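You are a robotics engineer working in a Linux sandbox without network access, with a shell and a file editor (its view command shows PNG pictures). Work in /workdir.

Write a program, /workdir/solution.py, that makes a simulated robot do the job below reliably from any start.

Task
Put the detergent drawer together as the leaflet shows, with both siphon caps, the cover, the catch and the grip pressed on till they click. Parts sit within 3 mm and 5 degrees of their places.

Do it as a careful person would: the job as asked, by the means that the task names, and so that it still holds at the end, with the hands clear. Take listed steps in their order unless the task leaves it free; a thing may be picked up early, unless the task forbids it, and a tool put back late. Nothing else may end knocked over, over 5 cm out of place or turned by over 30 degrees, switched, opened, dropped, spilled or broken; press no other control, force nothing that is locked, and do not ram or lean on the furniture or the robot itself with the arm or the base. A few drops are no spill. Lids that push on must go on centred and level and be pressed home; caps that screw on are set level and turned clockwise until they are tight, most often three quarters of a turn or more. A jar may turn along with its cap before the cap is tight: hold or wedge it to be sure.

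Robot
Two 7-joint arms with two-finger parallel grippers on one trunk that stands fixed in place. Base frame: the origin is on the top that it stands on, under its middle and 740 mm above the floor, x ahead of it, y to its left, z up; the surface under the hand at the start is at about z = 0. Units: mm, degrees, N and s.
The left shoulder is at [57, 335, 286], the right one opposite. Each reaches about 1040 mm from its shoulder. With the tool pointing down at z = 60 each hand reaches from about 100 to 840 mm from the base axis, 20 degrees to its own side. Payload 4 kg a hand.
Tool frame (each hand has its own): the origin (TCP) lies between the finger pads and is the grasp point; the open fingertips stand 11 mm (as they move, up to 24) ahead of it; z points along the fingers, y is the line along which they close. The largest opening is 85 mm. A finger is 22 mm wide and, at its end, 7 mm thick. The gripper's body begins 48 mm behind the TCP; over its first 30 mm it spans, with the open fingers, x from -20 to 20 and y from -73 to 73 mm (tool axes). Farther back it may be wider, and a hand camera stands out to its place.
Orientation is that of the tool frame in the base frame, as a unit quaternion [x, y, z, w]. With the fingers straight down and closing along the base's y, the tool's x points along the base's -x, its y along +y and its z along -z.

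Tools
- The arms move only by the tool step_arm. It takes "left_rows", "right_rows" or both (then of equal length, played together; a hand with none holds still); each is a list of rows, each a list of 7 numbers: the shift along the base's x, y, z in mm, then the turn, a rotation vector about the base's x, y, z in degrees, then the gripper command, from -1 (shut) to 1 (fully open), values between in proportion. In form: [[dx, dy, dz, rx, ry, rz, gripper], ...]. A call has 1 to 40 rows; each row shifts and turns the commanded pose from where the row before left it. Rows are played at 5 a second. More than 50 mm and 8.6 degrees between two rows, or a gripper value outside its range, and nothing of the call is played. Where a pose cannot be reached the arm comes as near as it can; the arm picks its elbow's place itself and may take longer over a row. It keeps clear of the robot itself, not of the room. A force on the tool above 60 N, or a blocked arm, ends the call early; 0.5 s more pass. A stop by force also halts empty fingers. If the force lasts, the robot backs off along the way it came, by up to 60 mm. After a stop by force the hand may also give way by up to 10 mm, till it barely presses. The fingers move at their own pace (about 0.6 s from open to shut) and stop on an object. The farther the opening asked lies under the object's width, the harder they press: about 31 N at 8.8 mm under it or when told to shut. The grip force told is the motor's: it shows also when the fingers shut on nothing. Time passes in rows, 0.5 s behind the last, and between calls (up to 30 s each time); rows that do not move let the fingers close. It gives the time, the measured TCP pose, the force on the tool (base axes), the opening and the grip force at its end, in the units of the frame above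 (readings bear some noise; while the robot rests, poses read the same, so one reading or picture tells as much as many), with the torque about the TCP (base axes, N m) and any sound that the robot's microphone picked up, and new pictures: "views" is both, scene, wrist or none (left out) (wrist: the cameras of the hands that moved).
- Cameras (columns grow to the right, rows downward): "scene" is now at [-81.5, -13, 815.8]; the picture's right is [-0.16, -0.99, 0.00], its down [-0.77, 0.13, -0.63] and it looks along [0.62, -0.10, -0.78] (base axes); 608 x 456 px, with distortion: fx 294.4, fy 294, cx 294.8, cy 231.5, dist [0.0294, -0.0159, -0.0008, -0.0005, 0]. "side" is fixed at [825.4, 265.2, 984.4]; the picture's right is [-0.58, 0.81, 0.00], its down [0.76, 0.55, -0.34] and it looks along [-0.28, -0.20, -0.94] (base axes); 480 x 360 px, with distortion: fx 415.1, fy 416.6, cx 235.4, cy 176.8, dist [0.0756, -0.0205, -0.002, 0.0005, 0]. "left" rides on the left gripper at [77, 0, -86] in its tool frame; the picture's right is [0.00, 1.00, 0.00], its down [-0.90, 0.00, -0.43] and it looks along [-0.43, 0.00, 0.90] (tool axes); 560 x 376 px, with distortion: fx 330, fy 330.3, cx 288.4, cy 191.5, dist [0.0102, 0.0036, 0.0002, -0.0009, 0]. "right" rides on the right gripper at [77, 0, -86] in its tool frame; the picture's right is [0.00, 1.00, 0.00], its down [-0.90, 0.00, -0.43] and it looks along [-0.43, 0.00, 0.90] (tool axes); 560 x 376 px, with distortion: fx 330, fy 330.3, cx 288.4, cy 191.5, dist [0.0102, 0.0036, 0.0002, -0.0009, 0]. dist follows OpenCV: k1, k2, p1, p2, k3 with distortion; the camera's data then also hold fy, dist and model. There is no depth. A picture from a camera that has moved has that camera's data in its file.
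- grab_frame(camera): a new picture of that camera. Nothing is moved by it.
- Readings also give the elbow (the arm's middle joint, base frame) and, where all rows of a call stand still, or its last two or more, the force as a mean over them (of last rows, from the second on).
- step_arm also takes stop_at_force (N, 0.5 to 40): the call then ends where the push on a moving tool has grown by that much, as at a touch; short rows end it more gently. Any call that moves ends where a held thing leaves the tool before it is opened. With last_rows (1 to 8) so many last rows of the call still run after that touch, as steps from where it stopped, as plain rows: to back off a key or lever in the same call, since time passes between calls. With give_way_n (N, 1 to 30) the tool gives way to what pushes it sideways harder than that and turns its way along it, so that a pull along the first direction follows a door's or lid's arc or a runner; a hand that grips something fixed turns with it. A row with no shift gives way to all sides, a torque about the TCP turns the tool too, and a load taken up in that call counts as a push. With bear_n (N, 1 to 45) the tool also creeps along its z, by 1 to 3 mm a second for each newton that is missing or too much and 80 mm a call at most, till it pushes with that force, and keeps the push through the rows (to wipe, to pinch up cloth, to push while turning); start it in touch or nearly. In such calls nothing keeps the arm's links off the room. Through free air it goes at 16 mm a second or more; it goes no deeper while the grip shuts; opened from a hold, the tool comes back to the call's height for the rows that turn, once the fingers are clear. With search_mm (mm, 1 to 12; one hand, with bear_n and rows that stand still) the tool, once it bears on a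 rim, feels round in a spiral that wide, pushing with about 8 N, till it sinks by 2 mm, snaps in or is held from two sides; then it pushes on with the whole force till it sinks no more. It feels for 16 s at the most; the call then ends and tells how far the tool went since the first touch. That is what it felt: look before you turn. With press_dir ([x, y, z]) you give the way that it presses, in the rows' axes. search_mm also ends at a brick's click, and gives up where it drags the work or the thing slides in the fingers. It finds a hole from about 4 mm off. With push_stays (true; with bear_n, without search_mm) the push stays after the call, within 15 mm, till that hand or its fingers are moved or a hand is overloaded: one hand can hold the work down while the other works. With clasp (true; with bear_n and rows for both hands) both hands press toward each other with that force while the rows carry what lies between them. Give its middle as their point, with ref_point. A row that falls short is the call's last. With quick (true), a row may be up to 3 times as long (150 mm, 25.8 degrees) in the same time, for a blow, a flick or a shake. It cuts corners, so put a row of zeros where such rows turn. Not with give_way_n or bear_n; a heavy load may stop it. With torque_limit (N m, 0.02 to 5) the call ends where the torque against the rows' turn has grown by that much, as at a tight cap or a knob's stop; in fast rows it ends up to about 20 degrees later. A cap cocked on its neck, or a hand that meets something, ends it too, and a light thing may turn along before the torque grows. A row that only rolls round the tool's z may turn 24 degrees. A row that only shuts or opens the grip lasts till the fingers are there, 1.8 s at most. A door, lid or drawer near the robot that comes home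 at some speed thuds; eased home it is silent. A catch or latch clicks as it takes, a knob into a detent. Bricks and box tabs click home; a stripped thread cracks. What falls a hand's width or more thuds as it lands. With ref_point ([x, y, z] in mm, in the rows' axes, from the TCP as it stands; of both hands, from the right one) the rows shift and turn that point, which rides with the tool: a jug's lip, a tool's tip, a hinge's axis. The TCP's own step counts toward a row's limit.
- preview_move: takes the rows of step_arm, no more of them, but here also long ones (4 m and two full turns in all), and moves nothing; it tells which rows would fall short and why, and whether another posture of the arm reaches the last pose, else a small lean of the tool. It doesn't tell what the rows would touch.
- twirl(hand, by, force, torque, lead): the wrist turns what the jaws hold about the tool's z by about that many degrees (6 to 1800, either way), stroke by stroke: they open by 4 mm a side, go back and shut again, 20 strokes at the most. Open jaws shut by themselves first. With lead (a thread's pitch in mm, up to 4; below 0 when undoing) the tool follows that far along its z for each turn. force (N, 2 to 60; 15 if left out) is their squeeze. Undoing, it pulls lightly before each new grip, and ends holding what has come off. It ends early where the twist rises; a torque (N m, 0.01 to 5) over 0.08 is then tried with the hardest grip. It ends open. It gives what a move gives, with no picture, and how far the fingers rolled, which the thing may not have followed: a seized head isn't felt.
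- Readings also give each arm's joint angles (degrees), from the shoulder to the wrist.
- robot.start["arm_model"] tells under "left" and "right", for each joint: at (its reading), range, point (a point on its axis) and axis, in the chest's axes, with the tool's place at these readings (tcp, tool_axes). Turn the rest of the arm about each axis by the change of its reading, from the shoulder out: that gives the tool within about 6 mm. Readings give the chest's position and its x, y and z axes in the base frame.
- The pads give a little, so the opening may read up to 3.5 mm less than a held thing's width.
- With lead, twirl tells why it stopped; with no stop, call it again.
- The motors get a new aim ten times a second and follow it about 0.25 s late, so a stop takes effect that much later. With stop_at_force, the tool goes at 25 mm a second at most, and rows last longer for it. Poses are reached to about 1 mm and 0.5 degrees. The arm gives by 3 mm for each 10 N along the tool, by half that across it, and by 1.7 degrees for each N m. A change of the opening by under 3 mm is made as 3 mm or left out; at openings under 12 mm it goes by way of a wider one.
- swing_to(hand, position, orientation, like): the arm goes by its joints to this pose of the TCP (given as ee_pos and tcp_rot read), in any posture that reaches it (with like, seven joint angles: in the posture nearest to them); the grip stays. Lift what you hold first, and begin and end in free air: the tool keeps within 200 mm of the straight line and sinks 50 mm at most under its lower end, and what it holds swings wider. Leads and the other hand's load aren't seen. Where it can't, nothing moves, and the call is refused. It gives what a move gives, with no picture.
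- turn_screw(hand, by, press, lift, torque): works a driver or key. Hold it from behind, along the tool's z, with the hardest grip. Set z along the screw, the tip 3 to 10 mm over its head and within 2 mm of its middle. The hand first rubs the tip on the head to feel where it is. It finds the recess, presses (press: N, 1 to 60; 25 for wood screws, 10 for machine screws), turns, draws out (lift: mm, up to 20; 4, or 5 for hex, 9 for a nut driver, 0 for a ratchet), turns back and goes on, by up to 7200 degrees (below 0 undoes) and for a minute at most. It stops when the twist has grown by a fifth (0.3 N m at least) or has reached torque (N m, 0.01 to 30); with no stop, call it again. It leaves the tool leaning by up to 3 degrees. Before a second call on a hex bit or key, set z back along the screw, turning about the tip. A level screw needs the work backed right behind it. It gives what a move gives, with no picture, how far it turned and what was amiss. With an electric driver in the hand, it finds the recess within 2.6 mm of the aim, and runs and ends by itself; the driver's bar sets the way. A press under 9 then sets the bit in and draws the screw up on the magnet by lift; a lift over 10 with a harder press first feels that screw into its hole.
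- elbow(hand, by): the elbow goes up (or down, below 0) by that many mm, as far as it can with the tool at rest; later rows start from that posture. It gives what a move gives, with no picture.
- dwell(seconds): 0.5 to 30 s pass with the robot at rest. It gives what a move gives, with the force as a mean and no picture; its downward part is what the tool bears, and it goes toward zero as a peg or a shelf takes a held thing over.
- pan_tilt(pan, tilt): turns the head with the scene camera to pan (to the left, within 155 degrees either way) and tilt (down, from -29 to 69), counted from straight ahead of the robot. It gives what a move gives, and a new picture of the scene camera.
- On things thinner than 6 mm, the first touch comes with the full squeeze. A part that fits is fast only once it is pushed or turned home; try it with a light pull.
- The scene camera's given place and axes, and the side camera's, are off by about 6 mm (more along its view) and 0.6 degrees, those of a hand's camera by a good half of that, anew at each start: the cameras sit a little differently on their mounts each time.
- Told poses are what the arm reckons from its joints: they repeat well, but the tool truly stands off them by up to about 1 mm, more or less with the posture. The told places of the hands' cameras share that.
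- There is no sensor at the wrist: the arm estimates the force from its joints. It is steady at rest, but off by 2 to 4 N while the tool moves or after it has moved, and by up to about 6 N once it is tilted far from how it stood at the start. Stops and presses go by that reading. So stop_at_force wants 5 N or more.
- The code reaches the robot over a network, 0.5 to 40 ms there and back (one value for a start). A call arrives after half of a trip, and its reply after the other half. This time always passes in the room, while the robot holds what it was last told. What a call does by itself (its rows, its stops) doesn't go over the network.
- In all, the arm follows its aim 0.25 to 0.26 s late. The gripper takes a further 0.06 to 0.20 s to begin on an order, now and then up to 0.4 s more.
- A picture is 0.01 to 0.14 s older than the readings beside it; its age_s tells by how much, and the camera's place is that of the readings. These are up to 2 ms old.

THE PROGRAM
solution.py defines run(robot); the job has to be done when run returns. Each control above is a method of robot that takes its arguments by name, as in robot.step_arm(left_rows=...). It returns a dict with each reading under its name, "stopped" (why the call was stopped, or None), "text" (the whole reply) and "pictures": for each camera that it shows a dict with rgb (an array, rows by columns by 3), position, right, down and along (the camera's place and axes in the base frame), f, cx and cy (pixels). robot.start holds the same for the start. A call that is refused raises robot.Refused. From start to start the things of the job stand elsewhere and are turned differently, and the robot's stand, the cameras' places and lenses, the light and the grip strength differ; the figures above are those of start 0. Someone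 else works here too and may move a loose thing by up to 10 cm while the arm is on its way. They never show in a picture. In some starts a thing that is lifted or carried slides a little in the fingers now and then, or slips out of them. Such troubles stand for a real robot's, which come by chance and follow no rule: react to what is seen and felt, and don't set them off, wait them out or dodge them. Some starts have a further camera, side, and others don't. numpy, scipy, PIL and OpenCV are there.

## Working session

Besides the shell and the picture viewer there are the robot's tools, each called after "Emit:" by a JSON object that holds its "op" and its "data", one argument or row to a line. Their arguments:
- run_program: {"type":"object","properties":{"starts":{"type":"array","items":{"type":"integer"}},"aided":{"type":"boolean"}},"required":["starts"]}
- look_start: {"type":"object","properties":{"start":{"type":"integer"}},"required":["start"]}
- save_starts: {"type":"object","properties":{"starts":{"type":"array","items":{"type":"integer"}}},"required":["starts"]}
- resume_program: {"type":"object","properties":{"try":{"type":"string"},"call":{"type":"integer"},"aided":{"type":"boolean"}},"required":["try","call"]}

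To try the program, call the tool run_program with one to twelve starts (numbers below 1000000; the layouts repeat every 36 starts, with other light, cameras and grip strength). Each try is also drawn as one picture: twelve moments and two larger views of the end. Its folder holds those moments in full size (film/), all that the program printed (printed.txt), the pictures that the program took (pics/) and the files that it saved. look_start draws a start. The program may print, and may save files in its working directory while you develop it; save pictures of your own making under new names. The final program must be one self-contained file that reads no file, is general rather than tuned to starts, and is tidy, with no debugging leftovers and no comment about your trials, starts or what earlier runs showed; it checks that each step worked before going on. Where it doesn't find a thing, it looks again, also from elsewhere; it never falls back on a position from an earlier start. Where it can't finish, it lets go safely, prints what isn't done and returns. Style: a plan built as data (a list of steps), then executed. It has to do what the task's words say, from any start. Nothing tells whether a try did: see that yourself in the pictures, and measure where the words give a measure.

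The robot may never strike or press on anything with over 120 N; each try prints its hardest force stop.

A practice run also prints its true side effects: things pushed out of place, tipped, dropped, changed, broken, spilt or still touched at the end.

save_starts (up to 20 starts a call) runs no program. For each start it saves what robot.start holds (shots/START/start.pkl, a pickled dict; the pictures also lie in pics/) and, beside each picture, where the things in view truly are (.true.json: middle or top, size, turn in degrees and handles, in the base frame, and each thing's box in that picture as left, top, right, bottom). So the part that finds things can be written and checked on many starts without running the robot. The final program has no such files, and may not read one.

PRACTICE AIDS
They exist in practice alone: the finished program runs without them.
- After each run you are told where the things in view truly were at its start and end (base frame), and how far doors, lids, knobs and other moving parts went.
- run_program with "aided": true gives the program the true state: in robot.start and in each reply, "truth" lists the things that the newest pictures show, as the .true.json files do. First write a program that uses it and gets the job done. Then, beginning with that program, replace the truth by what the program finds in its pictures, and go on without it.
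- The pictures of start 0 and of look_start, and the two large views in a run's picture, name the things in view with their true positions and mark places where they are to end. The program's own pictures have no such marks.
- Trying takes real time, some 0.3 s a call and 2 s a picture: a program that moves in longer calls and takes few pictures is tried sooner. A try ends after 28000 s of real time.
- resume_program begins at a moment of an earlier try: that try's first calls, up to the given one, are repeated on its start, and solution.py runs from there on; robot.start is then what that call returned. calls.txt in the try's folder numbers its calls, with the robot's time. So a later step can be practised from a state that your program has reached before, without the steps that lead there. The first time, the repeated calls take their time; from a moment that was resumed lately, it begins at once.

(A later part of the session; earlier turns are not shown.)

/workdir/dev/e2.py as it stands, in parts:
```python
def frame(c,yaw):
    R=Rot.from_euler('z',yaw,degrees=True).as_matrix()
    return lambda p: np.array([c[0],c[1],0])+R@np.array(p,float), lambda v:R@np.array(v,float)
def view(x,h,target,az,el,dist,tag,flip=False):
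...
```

View /workdir/pics/a.png

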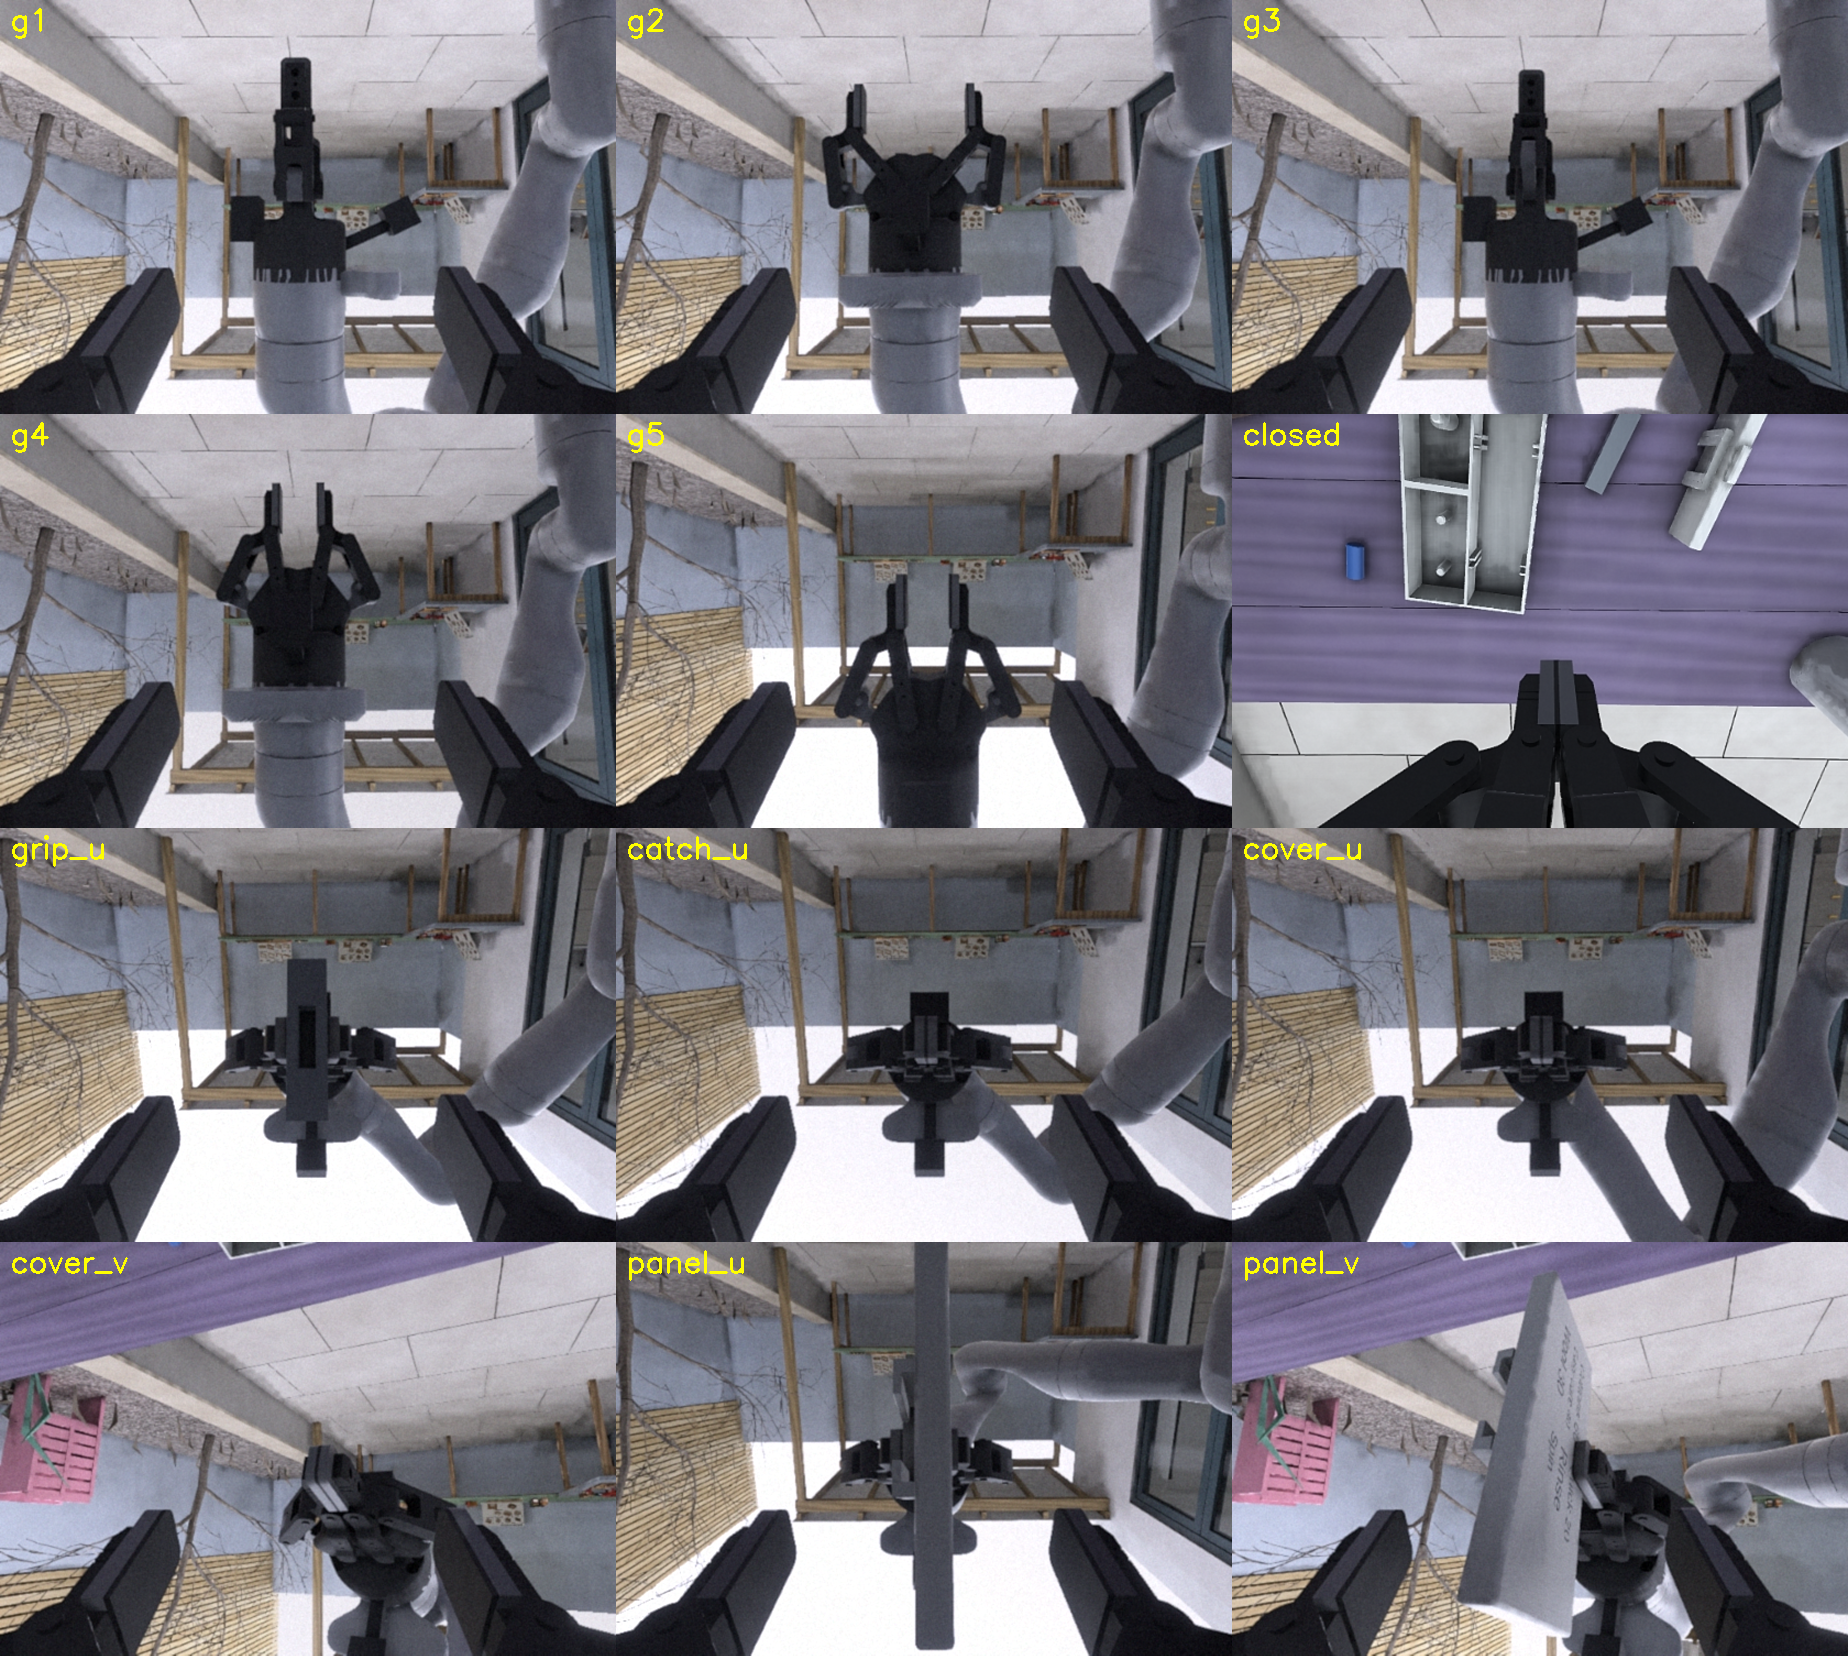

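```bash
cd /workdir; cat > dev/ortho.py <<'E'
import pickle,numpy as np,cv2,json,glob
def proj(pic,P):
    R=np.stack([pic['right'],pic['down'],pic['along']]); q=(P-pic['position'])@R.T
    z=q[...,2]; x=q[...,0]/z; y=q[...,1]/z; k1,k2,p1,p2,k3=pic['dist']; r=x*x+y*y; f=1+k1*r+k2*r*r
    u=pic['f']*(x*f+2*p1*x*y+p2*(r+2*x*x))+pic['cx']; v=pic['fy']*(y*f+p1*(r+2*y*y)+2*p2*x*y)+pic['cy']
    bad=(z<1)|(r>2.2); u[bad]=-9
    return u.astype('f4'),v.astype('f4')
def ortho(pic,s=3):
    xs=np.arange(1100,-200,-s); ys=np.arange(950,-650,-s)
    Y,Xx=np.meshgrid(ys,xs); u,v=proj(pic,np.stack([Xx,Y,0*Y],-1).astype(float))
    im=cv2.remap(pic['rgb'][...,::-1].copy(),u,v,cv2.INTER_LINEAR)
    T=lambda x,y:(int((950-y)/s),int((1100-x)/s))
    for k in range(-600,1101,200):
        cv2.line(im,T(k,950),T(k,-650),(0,255,255) if k==0 else (90,90,90),1); cv2.line(im,T(1100,k),T(-200,k),(0,255,255) if k==0 else (90,90,90),1)
    for sy,c in ((335,(0,255,0)),(-335,(0,0,255))):
        cv2.circle(im,T(57,sy),int(728/s),c,1); cv2.circle(im,T(57,sy),int(235/s),c,1)
    return im
if __name__=='__main__':
    ims=[]
    for s in (0,2,27,17,9,3):
        d=pickle.load(open(f'shots/{s}/start.pkl','rb')); im=ortho(d['pictures']['scene']); cv2.putText(im,str(s),(10,30),0,1,(0,255,255),2); ims.append(im)
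    cv2.imwrite('pics/a.png',np.vstack([np.hstack(ims[:3]),np.hstack(ims[3:])]))
E
python3 dev/ortho.py
```

```text
(no output)
```

View /workdir/pics/a.png

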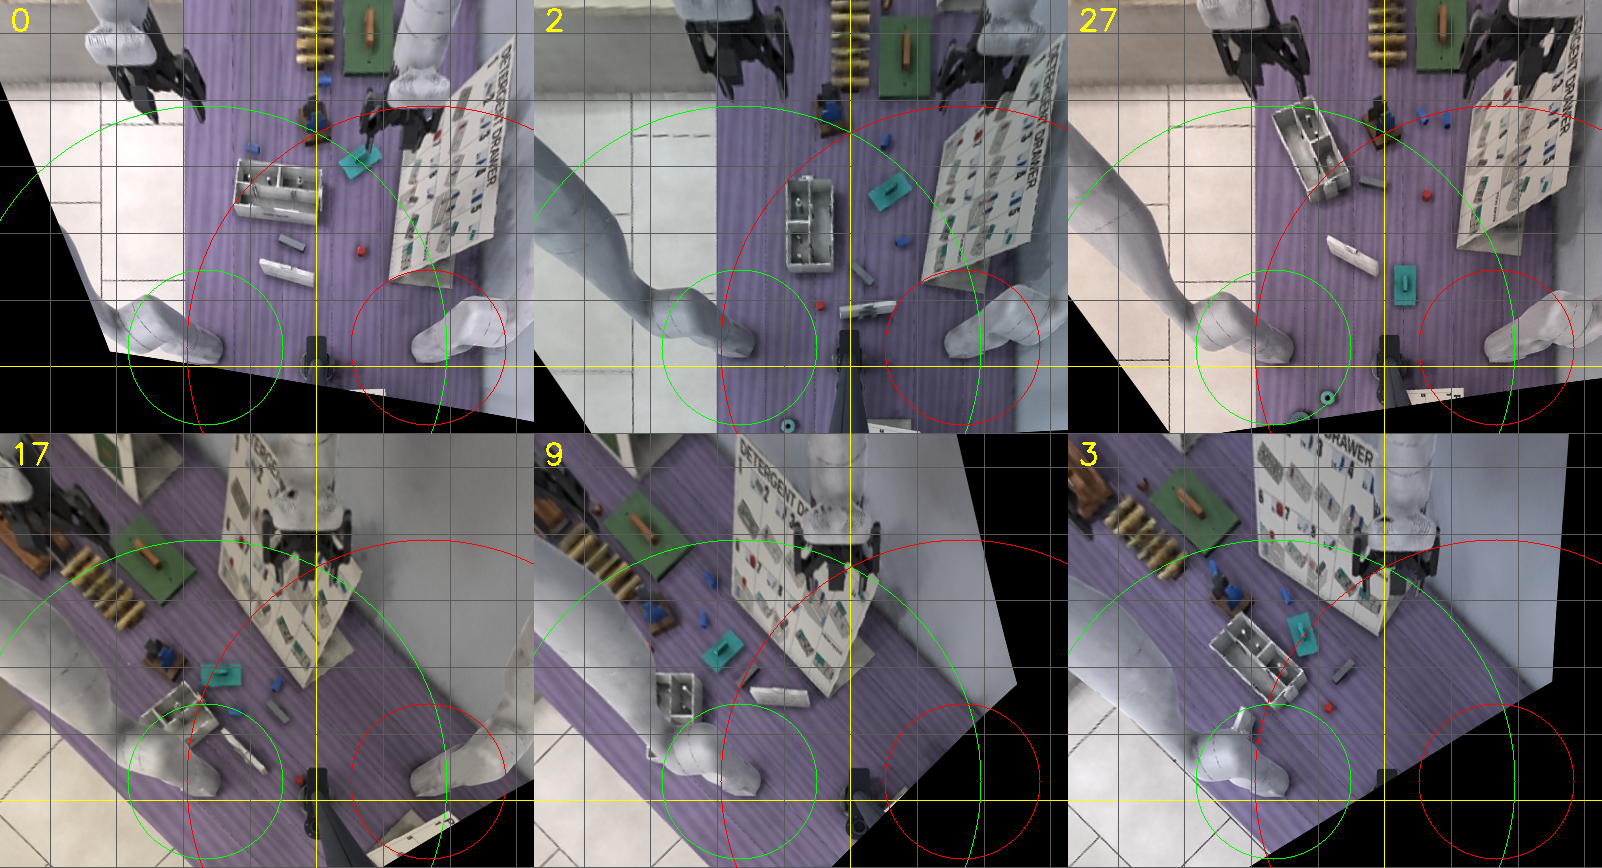

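```bash
cd /workdir; python3 - <<'E'
import pickle,numpy as np
from scipy.spatial.transform import Rotation as Rot
np.set_printoptions(precision=3,suppress=True,linewidth=200)
for s in [0,1,2,3,9,17,36,37]:
    d=pickle.load(open(f'shots/{s}/start.pkl','rb'))
    for h in ('left','right'):
        p=d['pictures'][h]; R=Rot.from_quat(d[h+'_tcp_rot']).as_matrix()
        print(s,h,R.T@(p['position']-d[h+'_ee_pos']),R.T@p['along'],R.T@p['right'],p['f'],p['fy'],p['cx'],p['cy'],p['dist'][:2],p['rgb'].shape, d['arm_model'][h]['point'][0])
    print('   scene',d['pictures']['scene']['f'], list(d['pictures']))
print([ (s,'side' in pickle.load(open(f'shots/{s}/start.pkl','rb'))['pictures']) for s in range(40) if s!=26 and 'side' not in pickle.load(open(f'shots/{s}/start.pkl','rb'))['pictures']])
E
python3 - <<'E'
import pickle,numpy as np,cv2
ims=[]
for s in (1,4,6,10,13,18,22,28,31,33,35,38):
    d=pickle.load(open(f'/workdir/shots/{s}/start.pkl','rb'))
    im=d['pictures']['left' if s%3 else 'right']['rgb'][...,::-1].copy(); cv2.putText(im,str(s),(10,30),0,1,(0,255,255),2); ims.append(cv2.resize(im,None,fx=.8,fy=.8,interpolation=cv2.INTER_AREA))
cv2.imwrite('/workdir/pics/a.png',np.vstack([np.hstack(ims[i:i+4]) for i in (0,4,8)]))
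E
```

```text
0 left [ 76.1   1.  -85.1] [-0.429 -0.     0.903] [0.001 1.    0.001] 330.0 330.3 288.4 191.5 [0.01  0.004] (376, 560, 3) [60.0, 330.0, -128.3]
0 right [ 77.3    -0.045 -85.   ] [-0.43   0.     0.903] [-0.  1. -0.] 330.0 330.3 288.4 191.5 [0.01  0.004] (376, 560, 3) [60.0, -330.0, -128.3]
   scene 294.4 ['scene', 'right', 'left', 'side']
1 left [ 76.3   0.3 -85.4] [-0.43   0.001  0.903] [0.001 1.    0.   ] 330.0 330.3 288.4 191.5 [0.01  0.004] (376, 560, 3) [60.0, 330.0, -128.3]
1 right [ 76.7     0.271 -85.4  ] [-0.43  -0.001  0.903] [0.    1.    0.001] 330.0 330.3 288.4 191.5 [0.01  0.004] (376, 560, 3) [60.0, -330.0, -128.3]
   scene 299.2 ['scene', 'right', 'left', 'side']
2 left [ 77.4    -0.23  -85.201] [-0.429 -0.     0.903] [0. 1. 0.] 330.0 330.3 288.4 191.5 [0.01  0.004] (376, 560, 3) [60.0, 330.0, -128.3]
2 right [ 76.7    -0.37  -85.199] [-0.43   0.     0.903] [ 0.  1. -0.] 330.0 330.3 288.4 191.5 [0.01  0.004] (376, 560, 3) [60.0, -330.0, -128.3]
   scene 252.2 ['scene', 'right', 'left', 'side']
3 left [ 75.601  -0.449 -85.4  ] [-0.43  -0.     0.903] [0.002 1.    0.001] 330.0 330.3 288.4 191.5 [0.01  0.004] (376, 560, 3) [60.0, 330.0, -128.3]
3 right [ 76.499   0.383 -85.101] [-0.429 -0.     0.903] [0.001 1.    0.001] 330.0 330.3 288.4 191.5 [0.01  0.004] (376, 560, 3) [60.0, -330.0, -128.3]
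   scene 294.5 ['scene', 'right', 'left', 'side']
9 left [ 76.4   0.  -85.8] [-0.431  0.001  0.902] [ 0.001  1.    -0.001] 330.0 330.3 288.4 191.5 [0.01  0.004] (376, 560, 3) [60.0, 330.0, -128.3]
9 right [ 77.229   0.5   -85.355] [-0.431 -0.     0.902] [-0.  1.  0.] 330.0 330.3 288.4 191.5 [0.01  0.004] (376, 560, 3) [60.0, -330.0, -128.3]
   scene 277.9 ['scene', 'right', 'left', 'side']
17 left [ 77.947   0.533 -85.389] [-0.431  0.001  0.902] [ 0.     1.    -0.001] 330.0 330.3 288.4 191.5 [0.01  0.004] (376, 560, 3) [60.0, 330.0, -128.3]
17 right [ 77.03   -0.3   -85.154] [-0.429  0.     0.903] [-0.001  1.    -0.001] 330.0 330.3 288.4 191.5 [0.01  0.004] (376, 560, 3) [60.0, -330.0, -128.3]
   scene 259.2 ['scene', 'right', 'left', 'side']
36 left [ 76.802   1.146 -85.3  ] [-0.429  0.001  0.903] [ 0.     1.    -0.001] 330.0 330.3 288.4 191.5 [0.01  0.004] (376, 560, 3) [60.0, 330.0, -128.3]
36 right [ 77.3  -0.1 -85.1] [-0.429 -0.     0.903] [-0.001  1.    -0.   ] 330.0 330.3 288.4 191.5 [0.01  0.004] (376, 560, 3) [60.0, -330.0, -128.3]
   scene 260.0 ['scene', 'right', 'left', 'side']
37 left [ 75.902  -1.048 -85.5  ] [-0.429  0.002  0.903] [-0.002  1.    -0.003] 330.0 330.3 288.4 191.5 [0.01  0.004] (376, 560, 3) [60.0, 330.0, -128.3]
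37 right [ 76.5    -0.047 -85.5  ] [-0.429  0.002  0.903] [-0.001  1.    -0.003] 330.0 330.3 288.4 191.5 [0.01  0.004] (376, 560, 3) [60.0, -330.0, -128.3]
   scene 280.7 ['scene', 'right', 'left', 'side']
[]
```

View /workdir/pics/a.png

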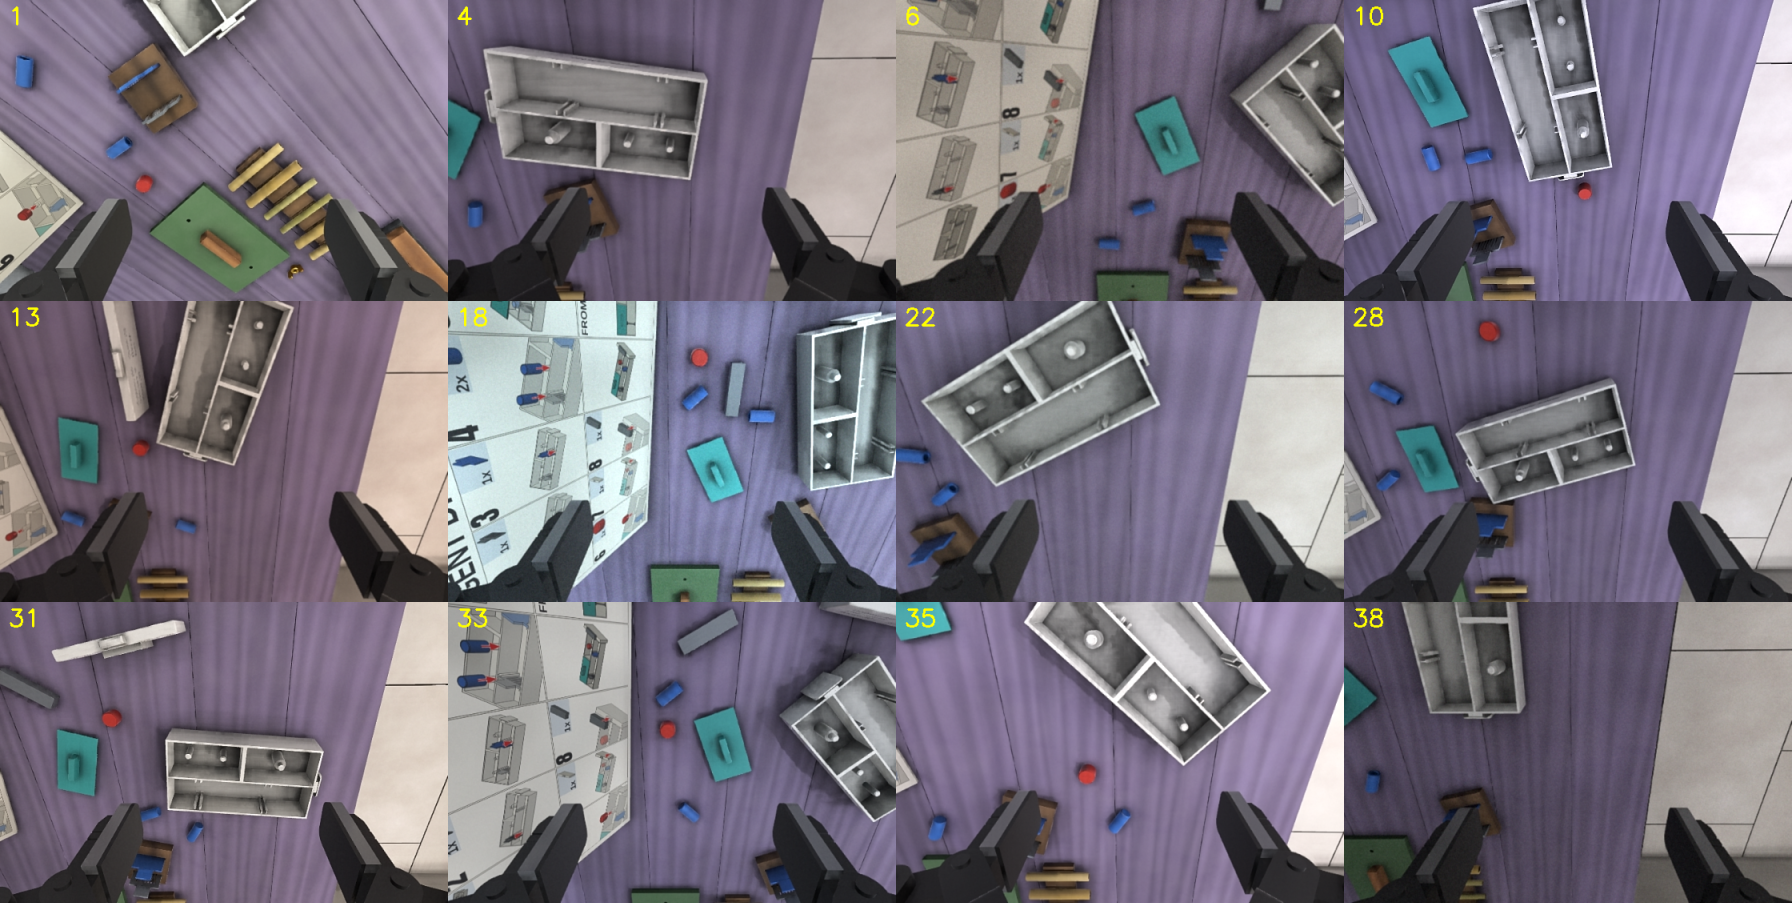

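```bash
cd /workdir; python3 - <<'E'
import pickle,numpy as np
from scipy.spatial.transform import Rotation as Rot
np.set_printoptions(precision=2,suppress=True,linewidth=200)
S=pickle.load(open('runs/005_start0/shots.pkl','rb'))
for s in S:
    p=s['pic']; t,R=s['pose']
    Rc=np.stack([p['right'],p['down'],p['along']],1)
    print(s['tag'],R.T@(p['position']-t),Rot.from_matrix(R.T@Rc).as_rotvec(degrees=True),p['age_s'],t)
E
```

```text
top-70 [ 75.94   0.7  -85.63] [-19.96 -19.93  88.36] 0.053 [551.7 175.1 109.9]
top0 [ 75.94   0.9  -85.63] [-19.94 -19.96  88.34] 0.037 [543.2 105.2 109. ]
top70 [ 75.99   0.9  -85.49] [-19.96 -19.99  88.35] 0.033 [534.   35.9 109.8]
top [ 75.77   1.   -85.27] [-19.99 -19.99  88.35] 0.03 [542.8 105.3 179.2]
ob1 [ 76.32   1.1  -85.72] [-19.91 -19.96  88.38] 0.049 [497.7 165.  113.8]
ob2 [ 76.56   0.8  -84.92] [-19.9  -20.02  88.35] 0.03 [484.1  45.3 113.8]
ob3 [ 77.36  -0.7  -85.34] [-19.94 -20.03  88.44] 0.047 [535.9 164.5 114.2]
ob4 [ 77.42  -1.14 -85.2 ] [-20.07 -20.07  88.3 ] 0.045 [521.4  45.2 113.6]
ob5 [ 78.07   0.41 -85.48] [-20.01 -20.02  88.29] 0.026 [518.5 173.7 113.8]
railtop [ 76.14   0.97 -85.09] [-20.02 -19.97  88.34] 0.048 [527.  -17.1  78.4]
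rail [ 76.21  -0.45 -84.79] [-20.02 -19.91  88.32] 0.026 [494.1 -24.   87.9]
rail2 [ 76.29   0.75 -85.17] [-19.91 -19.87  88.29] 0.055 [489.3 -20.7  88.9]
ptop [ 76.28   1.22 -85.56] [-19.8  -19.97  88.33] 0.032 [305.1  71.9 110. ]
p1 [ 76.63   1.05 -85.32] [-19.94 -19.93  88.29] 0.048 [254.6  86.2 113.8]
p2 [ 77.4   -1.09 -85.34] [-20.1  -20.03  88.41] 0.027 [293.3  75.5 113.1]
p3 [ 77.98   0.9  -85.12] [-19.98 -20.08  88.34] 0.051 [273.1  94.6 115.5]
flap [ 76.39   0.63 -84.97] [-19.96 -19.82  88.34] 0.035 [681.4  -5.8 105.9]
flapside [ 77.94   1.37 -85.34] [-19.93 -20.04  88.34] 0.044 [718.5  14.9 106.6]
cap1 [ 77.41   0.22 -85.68] [-19.94 -20.11  88.4 ] 0.039 [656.9 188.3  59.7]
cap2 [ 76.25  -0.5  -84.94] [-20.07 -19.78  88.38] 0.029 [658.2 188.3  61.9]
cover2 [ 77.43   1.12 -85.47] [-19.93 -19.96  88.32] 0.048 [ 616.5 -123.4   77.1]
catch [ 77.34   1.   -85.43] [-19.84 -19.94  88.32] 0.048 [ 351.5 -141.2   59.6]
grip [ 76.47   1.42 -85.4 ] [-19.88 -20.01  88.37] 0.041 [400.3  59.3 118.6]
```

```bash
mkdir -p /workdir/src; cd /workdir; cat > src/a_geom.py <<'E'
"""Assembles a washing machine's detergent drawer with two arms.

The parts are found by fitting solid models to the cameras' pictures.  Each step of PLAN is carried out by
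choosing a hand and a grasp that reach both the part and its seat (setting the part down in between where
none does), measuring part and seat once more just before they meet, and checking the outcome.
Lengths are in mm, angles in degrees, poses are 4 x 4 matrices in the base frame.
"""
import itertools
from dataclasses import dataclass, field

import cv2
import numpy as np
from scipy import ndimage
from scipy.spatial.transform import Rotation


class Failed(Exception):
    """An attempt did not work; the step may be tried again."""


# ---------------------------------------------------------------- poses and solids

def pose(x=0.0, y=0.0, z=0.0, rx=0.0, ry=0.0, rz=0.0):
    """A shift, and a turn given as a rotation vector."""
    T = np.eye(4)
    T[:3, :3] = cv2.Rodrigues(np.radians([rx, ry, rz]))[0]
    T[:3, 3] = x, y, z
    return T


def inverse(T):
    out = np.eye(4)
    out[:3, :3] = T[:3, :3].T
    out[:3, 3] = -T[:3, :3].T @ T[:3, 3]
    return out


def apply(T, points):
    return np.asarray(points, float) @ T[:3, :3].T + T[:3, 3]


def shifted(T, by):
    out = T.copy()
    out[:3, 3] += by
    return out


def raised(T, by):
    return shifted(T, (0, 0, by))


def turn_between(A, B):
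    """The rotation vector, in base axes, that turns pose A into pose B."""
    return Rotation.from_matrix(B[:3, :3] @ A[:3, :3].T).as_rotvec(degrees=True)


def norm(v, axis=-1):
    return np.linalg.norm(v, axis=axis)


def unit(v):
    v = np.asarray(v, float)
    return v / np.maximum(norm(v)[..., None], 1e-9)


def angle(a, b):
    return np.degrees(np.arccos(np.clip(np.dot(unit(a), unit(b)), -1, 1)))


def heading(v):
    return np.degrees(np.arctan2(v[1], v[0]))


def wrap(degrees):
    return (np.asarray(degrees) + 180) % 360 - 180


class Solid:
    """A convex solid about (x, y), lofted through sections (z, half length, half width, corner radius)."""

    def __init__(self, x, y, sections, frame=None):
        smooth = 7 if sections[0][3] > 3 else 3 if sections[0][3] else 1
        rings = []
        for z, hx, hy, r in sections:
            ring = []
            for k, (sx, sy) in enumerate(((1, 1), (-1, 1), (-1, -1), (1, -1))):
                for a in np.radians(90 * k + 90 * (np.arange(smooth) + 0.5) / smooth):
                    ring.append((x + sx * (hx - r) + 1.003 * r * np.cos(a), y + sy * (hy - r) + 1.003 * r * np.sin(a), z))
            rings.append(ring)
        rings = apply(np.eye(4) if frame is None else frame, rings)
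        up = np.array([0, 0, 1.0]) if frame is None else frame[:3, 2]
        following = np.roll(rings, -1, 1)
        sides = unit(np.cross(following[:-1] - rings[:-1], rings[1:] - rings[:-1]))
        caps = np.broadcast_to(up, sides[:1].shape)
        bands = np.concatenate([-caps, sides, caps])
        self.corners = rings.reshape(-1, 3)
        self.normals = np.vstack([sides.reshape(-1, 3), -up, up])
        self.offsets = np.r_[(sides * rings[:-1]).sum(-1).ravel(), -up @ rings[0, 0], up @ rings[-1, 0]]
        self.edges = np.vstack([np.stack([rings, following, bands[:-1], bands[1:]], 2).reshape(-1, 4, 3),
                                np.stack([rings[:-1], rings[1:], np.roll(sides, 1, 1), sides], 2).reshape(-1, 4, 3)])

    def distance(self, points):
        """A lower bound of the distance to the solid, below zero inside."""
        return (points @ self.normals.T - self.offsets).max(-1)

    def hides(self, eye, points, margin=0.0):
        start = self.normals @ eye - self.offsets - margin
        slope = (points - eye) @ self.normals.T
        slope[np.abs(slope) < 1e-9] = 1e-9
        t = -start / slope
        enter = np.where(slope < 0, t, 0).max(1)
        leave = np.where(slope > 0, t, 1).min(1)
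        return np.maximum(enter, 0) < np.minimum(leave, 1)


def block(x0, x1, y0, y1, z0, z1, radius=0.0, top=(0, 0), bottom=(0, 0), frame=None):
    """A box with rounded upright edges; top and bottom are chamfers: (inset along x, inset along y)."""
    hx, hy = abs(x1 - x0) / 2, abs(y1 - y0) / 2

    def end(z, chamfer, inward):
        sections = [(z, hx - chamfer[0], hy - chamfer[1], max(radius - max(chamfer), min(radius, 0.3)))]
        return sections + [(z + inward * max(chamfer), hx, hy, radius)] * bool(max(chamfer))
    return Solid((x0 + x1) / 2, (y0 + y1) / 2, end(z0, bottom, 1) + end(z1, top, -1)[::-1], frame)


def rod(x, y, radius, z0, z1, chamfer=0.0):
    return block(x - radius, x + radius, y - radius, y + radius, z0, z1, radius, top=(chamfer, chamfer))


class Shape:
    """Convex solids joined into one thing, with points along its outward edges."""

    def __init__(self, *solids, spacing=3.0):
        self.solids = solids
        self.corners = np.vstack([s.corners for s in solids])
        self.low, self.high = self.corners.min(0), self.corners.max(0)
        self.middle = (self.low + self.high) / 2
        self.radius = norm(self.corners - self.middle).max()
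        self.spacing = spacing
        edges = np.vstack([s.edges for s in solids])
        counts = np.ceil(norm(edges[:, 1] - edges[:, 0]) / spacing - 0.37).clip(1).astype(int)
        share = np.concatenate([(np.arange(n) + 0.5) / n for n in counts])[:, None]
        a, b, first, second = np.repeat(edges, counts, 0).transpose(1, 0, 2)
        points = a + share * (b - a)
        bare = np.min([self.distance(points + 0.2 * (u - 0.3 * v)) for u, v in ((first, second), (second, first))], 0) > 0
        self.points, self.tangents = points[bare], unit(b - a)[bare]
        self.faces = np.stack([first, second], 1)[bare]
        self.sharp = (first * second).sum(1)[bare] < 0.5

    def distance(self, points):
        return np.min([s.distance(points) for s in self.solids], 0)

    def hides(self, eye, points, margin=0.0):
        return np.any([s.hides(eye, points, margin) for s in self.solids], 0)
E
cat > dev/model0.py <<'E'
exec(open('/workdir/src/a_geom.py').read())
import pickle
from scipy.optimize import least_squares
np.set_printoptions(precision=2,suppress=True,linewidth=200)
class V:
    def __init__(s,shot):
        p=shot['pic']; s.p=p; s.tag=shot['tag']; s.rgb=p['rgb']
        s.T=np.eye(4); s.T[:3,:3]=Rotation.from_matrix(np.stack([p['right'],p['down'],p['along']],1)).as_matrix(); s.T[:3,3]=p['position']
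        s.img=cv2.GaussianBlur(s.rgb.astype('f4'),(0,0),0.6)
    def pix(s,q):
        p=s.p; x=q[:,0]/q[:,2]; y=q[:,1]/q[:,2]; k1,k2,p1,p2,k3=p['dist']; r=x*x+y*y; f=1+k1*r+k2*r*r
        return np.stack([p['f']*(x*f+2*p1*x*y+p2*(r+2*x*x))+p['cx'], p['fy']*(y*f+p1*(r+2*y*y)+2*p2*x*y)+p['cy']],1)
def visible(shape,C,view):
    # C: object -> camera
    eye=inverse(C)[:3,3]; P=shape.points
    fc=np.einsum('nkj,nj->nk',shape.faces,unit(eye-P))
    use=((fc[:,0]>0)!=(fc[:,1]>0))|((fc>0).all(1)&shape.sharp)
    idx=np.flatnonzero(use); q=apply(C,P[idx]); idx=idx[q[:,2]>20]
    uv=view.pix(apply(C,P[idx])); h,w=view.rgb.shape[:2]
    idx=idx[(uv[:,0]>8)&(uv[:,0]<w-8)&(uv[:,1]>8)&(uv[:,1]<h-8)]
    if not len(idx): return idx
    out=P[idx]+0.15*unit(shape.faces[idx].sum(1))
    return idx[~shape.hides(eye,out)]
def measure(shape,C,view,reach,mask=None):
    idx=visible(shape,C,view)
    if not len(idx): return idx,None,None,None
    P=shape.points[idx]; uv=view.pix(apply(C,P)); t=unit(view.pix(apply(C,P+0.2*shape.tangents[idx]))-uv); n=np.stack([-t[:,1],t[:,0]],1)
    off=np.arange(-reach-1,reach+1.01,0.5)
    prof=0
    for a in (-1.5,0,1.5):
        g=(uv[:,None]+off[None,:,None]*n[:,None]+a*t[:,None]).astype('f4')
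        prof=prof+cv2.remap(view.img,g[...,0],g[...,1],cv2.INTER_CUBIC,borderMode=cv2.BORDER_REPLICATE)/3
    gr=norm(prof[:,2:]-prof[:,:-2]); o=off[1:-1]
    pk=(gr[:,1:-1]>=gr[:,:-2])&(gr[:,1:-1]>gr[:,2:])
    sc=np.where(pk,gr[:,1:-1]*np.exp(-0.5*(o[1:-1]/(0.7*reach))**2),0); k=sc.argmax(1)+1; r=np.arange(len(k))
    a,b,c=gr[r,k-1],gr[r,k],gr[r,k+1]; d=o[k]+0.25*(a-c)/np.minimum(a-2*b+c,-1e-6)
    ok=(sc.max(1)>0)&(b>8)
    if mask is not None: ok&=~mask[uv[:,1].astype(int),uv[:,0].astype(int)]
    return idx[ok],(uv+d[:,None]*n)[ok],n[ok],np.clip(b[ok]/40,0,1)
def overlay(shape,C,view,f=3,crop=True,color=(0,0,255)):
    im=cv2.resize(view.rgb[...,::-1],None,fx=f,fy=f,interpolation=cv2.INTER_CUBIC)
    idx=visible(shape,C,view); uv=(view.pix(apply(C,shape.points[idx]))+.5)*f-.5
    for u,v in uv: cv2.circle(im,(int(u*16),int(v*16)),14,color,-1,cv2.LINE_AA,4)
    if crop and len(uv):
        a=np.maximum(uv.min(0)-25,0).astype(int); b=(uv.max(0)+25).astype(int); im=im[a[1]:b[1],a[0]:b[0]]
    return im
def tile(ims,W=1800):
    rows=[];cur=[];w=0
    for im in ims:
        if w+im.shape[1]>W and cur: rows.append(cur);cur=[];w=0
        cur.append(im[:,:W]);w+=cur[-1].shape[1]
    rows.append(cur); out=[]
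    for r in rows:
        H=max(i.shape[0] for i in r); R=np.zeros((H,W,3),'u1'); x=0
        for i in r: R[:i.shape[0],x:x+i.shape[1]]=i; x+=i.shape[1]
        out.append(R)
    return np.vstack(out)
def fingermask(v):
    m=np.zeros(v.rgb.shape[:2],'u1'); cv2.fillPoly(m,[np.array([[0,330],[100,290],[150,232],[192,232],[192,376],[0,376]]),np.array([[560,335],[490,300],[440,234],[398,234],[398,376],[560,376]])],1); return m>0
def body(d):
    L,W,H,t=d['L'],d['W'],d['H'],d['t']
    s=[block(-L,L,W-t,W,0,H),block(-L,L,-W,-W+t,0,H),block(-L,-L+t,-W+t,W-t,0,H),block(L-t,L,-W+t,W-t,0,H),
       block(-L+t,L-t,d['m0'],d['m1'],0,H),block(d['c0'],d['c1'],d['m1'],W-t,0,H),block(-L+t,L-t,-W+t,W-t,0,d['floor']),
       block(L,d['r0'],-d['nw'],d['nw'],0,d['nh']),block(d['r0'],d['r1'],-d['rw'],d['rw'],0,d['rh'],top=(0.8,2.5)),
       rod(d['p1x'],d['py'],d['pr'],0,d['ph'],1),rod(d['p2x'],d['py'],d['pr'],0,d['ph'],1),
       rod(d['kx'],d['ky'],d['kR'],0,d['kh0']),rod(d['kx'],d['ky'],d['kr'],d['kh0'],d['kh'],1)]
    for x in (d['s1'],d['s2']):
        for sg in (-1,1):
            s+= [block(x+sg*d['g0'],x+sg*d['g1'],d['m0']-d['rd'],d['m0'],0,d['ribh']),block(x+sg*d['g0'],x+sg*d['g1'],-W+t,-W+t+d['rd'],0,d['ribh'])]
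    return Shape(*s)
BD=dict(L=120,W=65,H=52,t=3,m0=-1.5,m1=1.5,c0=-3,c1=3,floor=3,r0=125,r1=128,nw=10,nh=48,rw=20,rh=48,p1x=-85,p2x=-35,py=32,pr=5,ph=36,kx=60,ky=32,kR=9,kh0=38,kr=5,kh=50,s1=-70,s2=42,g0=2.7,g1=5.7,rd=6,ribh=46)
E
cat > dev/ba1.py <<'E'
exec(open('/workdir/dev/model0.py').read())
S=pickle.load(open('/workdir/runs/005_start0/shots.pkl','rb'))
vs=[V(s) for s in S[:12]]
d=dict(BD); B0=pose(510,105,0,0,0,-97)@pose(-4)
x=np.zeros(12)
def C(x,v): return inverse(v.T@pose(*x[6:12]))@B0@pose(*x[:6])
sh=body(d); rim=Shape(*sh.solids[:7])
for reach in (14,10,6,4,3,2,2):
    M=[measure(rim,C(x,v),v,reach,fingermask(v)) for v in vs]
    def res(x): return np.concatenate([m[3]*((v.pix(apply(C(x,v),rim.points[m[0]]))-m[1])*m[2]).sum(1) for v,m in zip(vs,M)])
    r=least_squares(res,x,loss='cauchy',f_scale=reach/5); x=r.x; print(reach,x,np.median(abs(r.fun)),len(r.fun))
pickle.dump(x,open('/workdir/dev/x1.pkl','wb'))
cv2.imwrite('/workdir/pics/a.png',tile([overlay(sh,C(x,vs[i]),vs[i],2) for i in (0,2,4,6,10,11)]))
E
python3 dev/ba1.py
```

```text
14 [-1.09  0.15 -1.47 -0.15  0.18 -0.31 -3.04  0.87 -4.95 -0.04  0.32 -0.18] 1.6013288612120822 5628
10 [-1.43  0.17 -1.94 -0.15  0.09 -0.34 -3.14  1.66 -5.72  0.19  0.25 -0.23] 0.7824514921343141 6005
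6 [-1.53  0.19 -2.45 -0.06  0.05 -0.35 -2.9   1.57 -5.81  0.17  0.16 -0.25] 0.4493859530433631 6017
4 [-1.55  0.2  -2.6  -0.04  0.04 -0.36 -2.77  1.31 -5.9   0.08  0.12 -0.26] 0.3311377551802681 5988
3 [-1.53  0.2  -2.64 -0.03  0.03 -0.37 -2.76  1.22 -5.88  0.06  0.12 -0.25] 0.30313288909241004 5982
2 [-1.52  0.21 -2.64 -0.03  0.03 -0.37 -2.79  1.18 -5.86  0.04  0.12 -0.24] 0.2903871908385396 5978
2 [-1.52  0.2  -2.64 -0.04  0.03 -0.37 -2.79  1.18 -5.86  0.04  0.12 -0.24] 0.29162002211430016 5980
```

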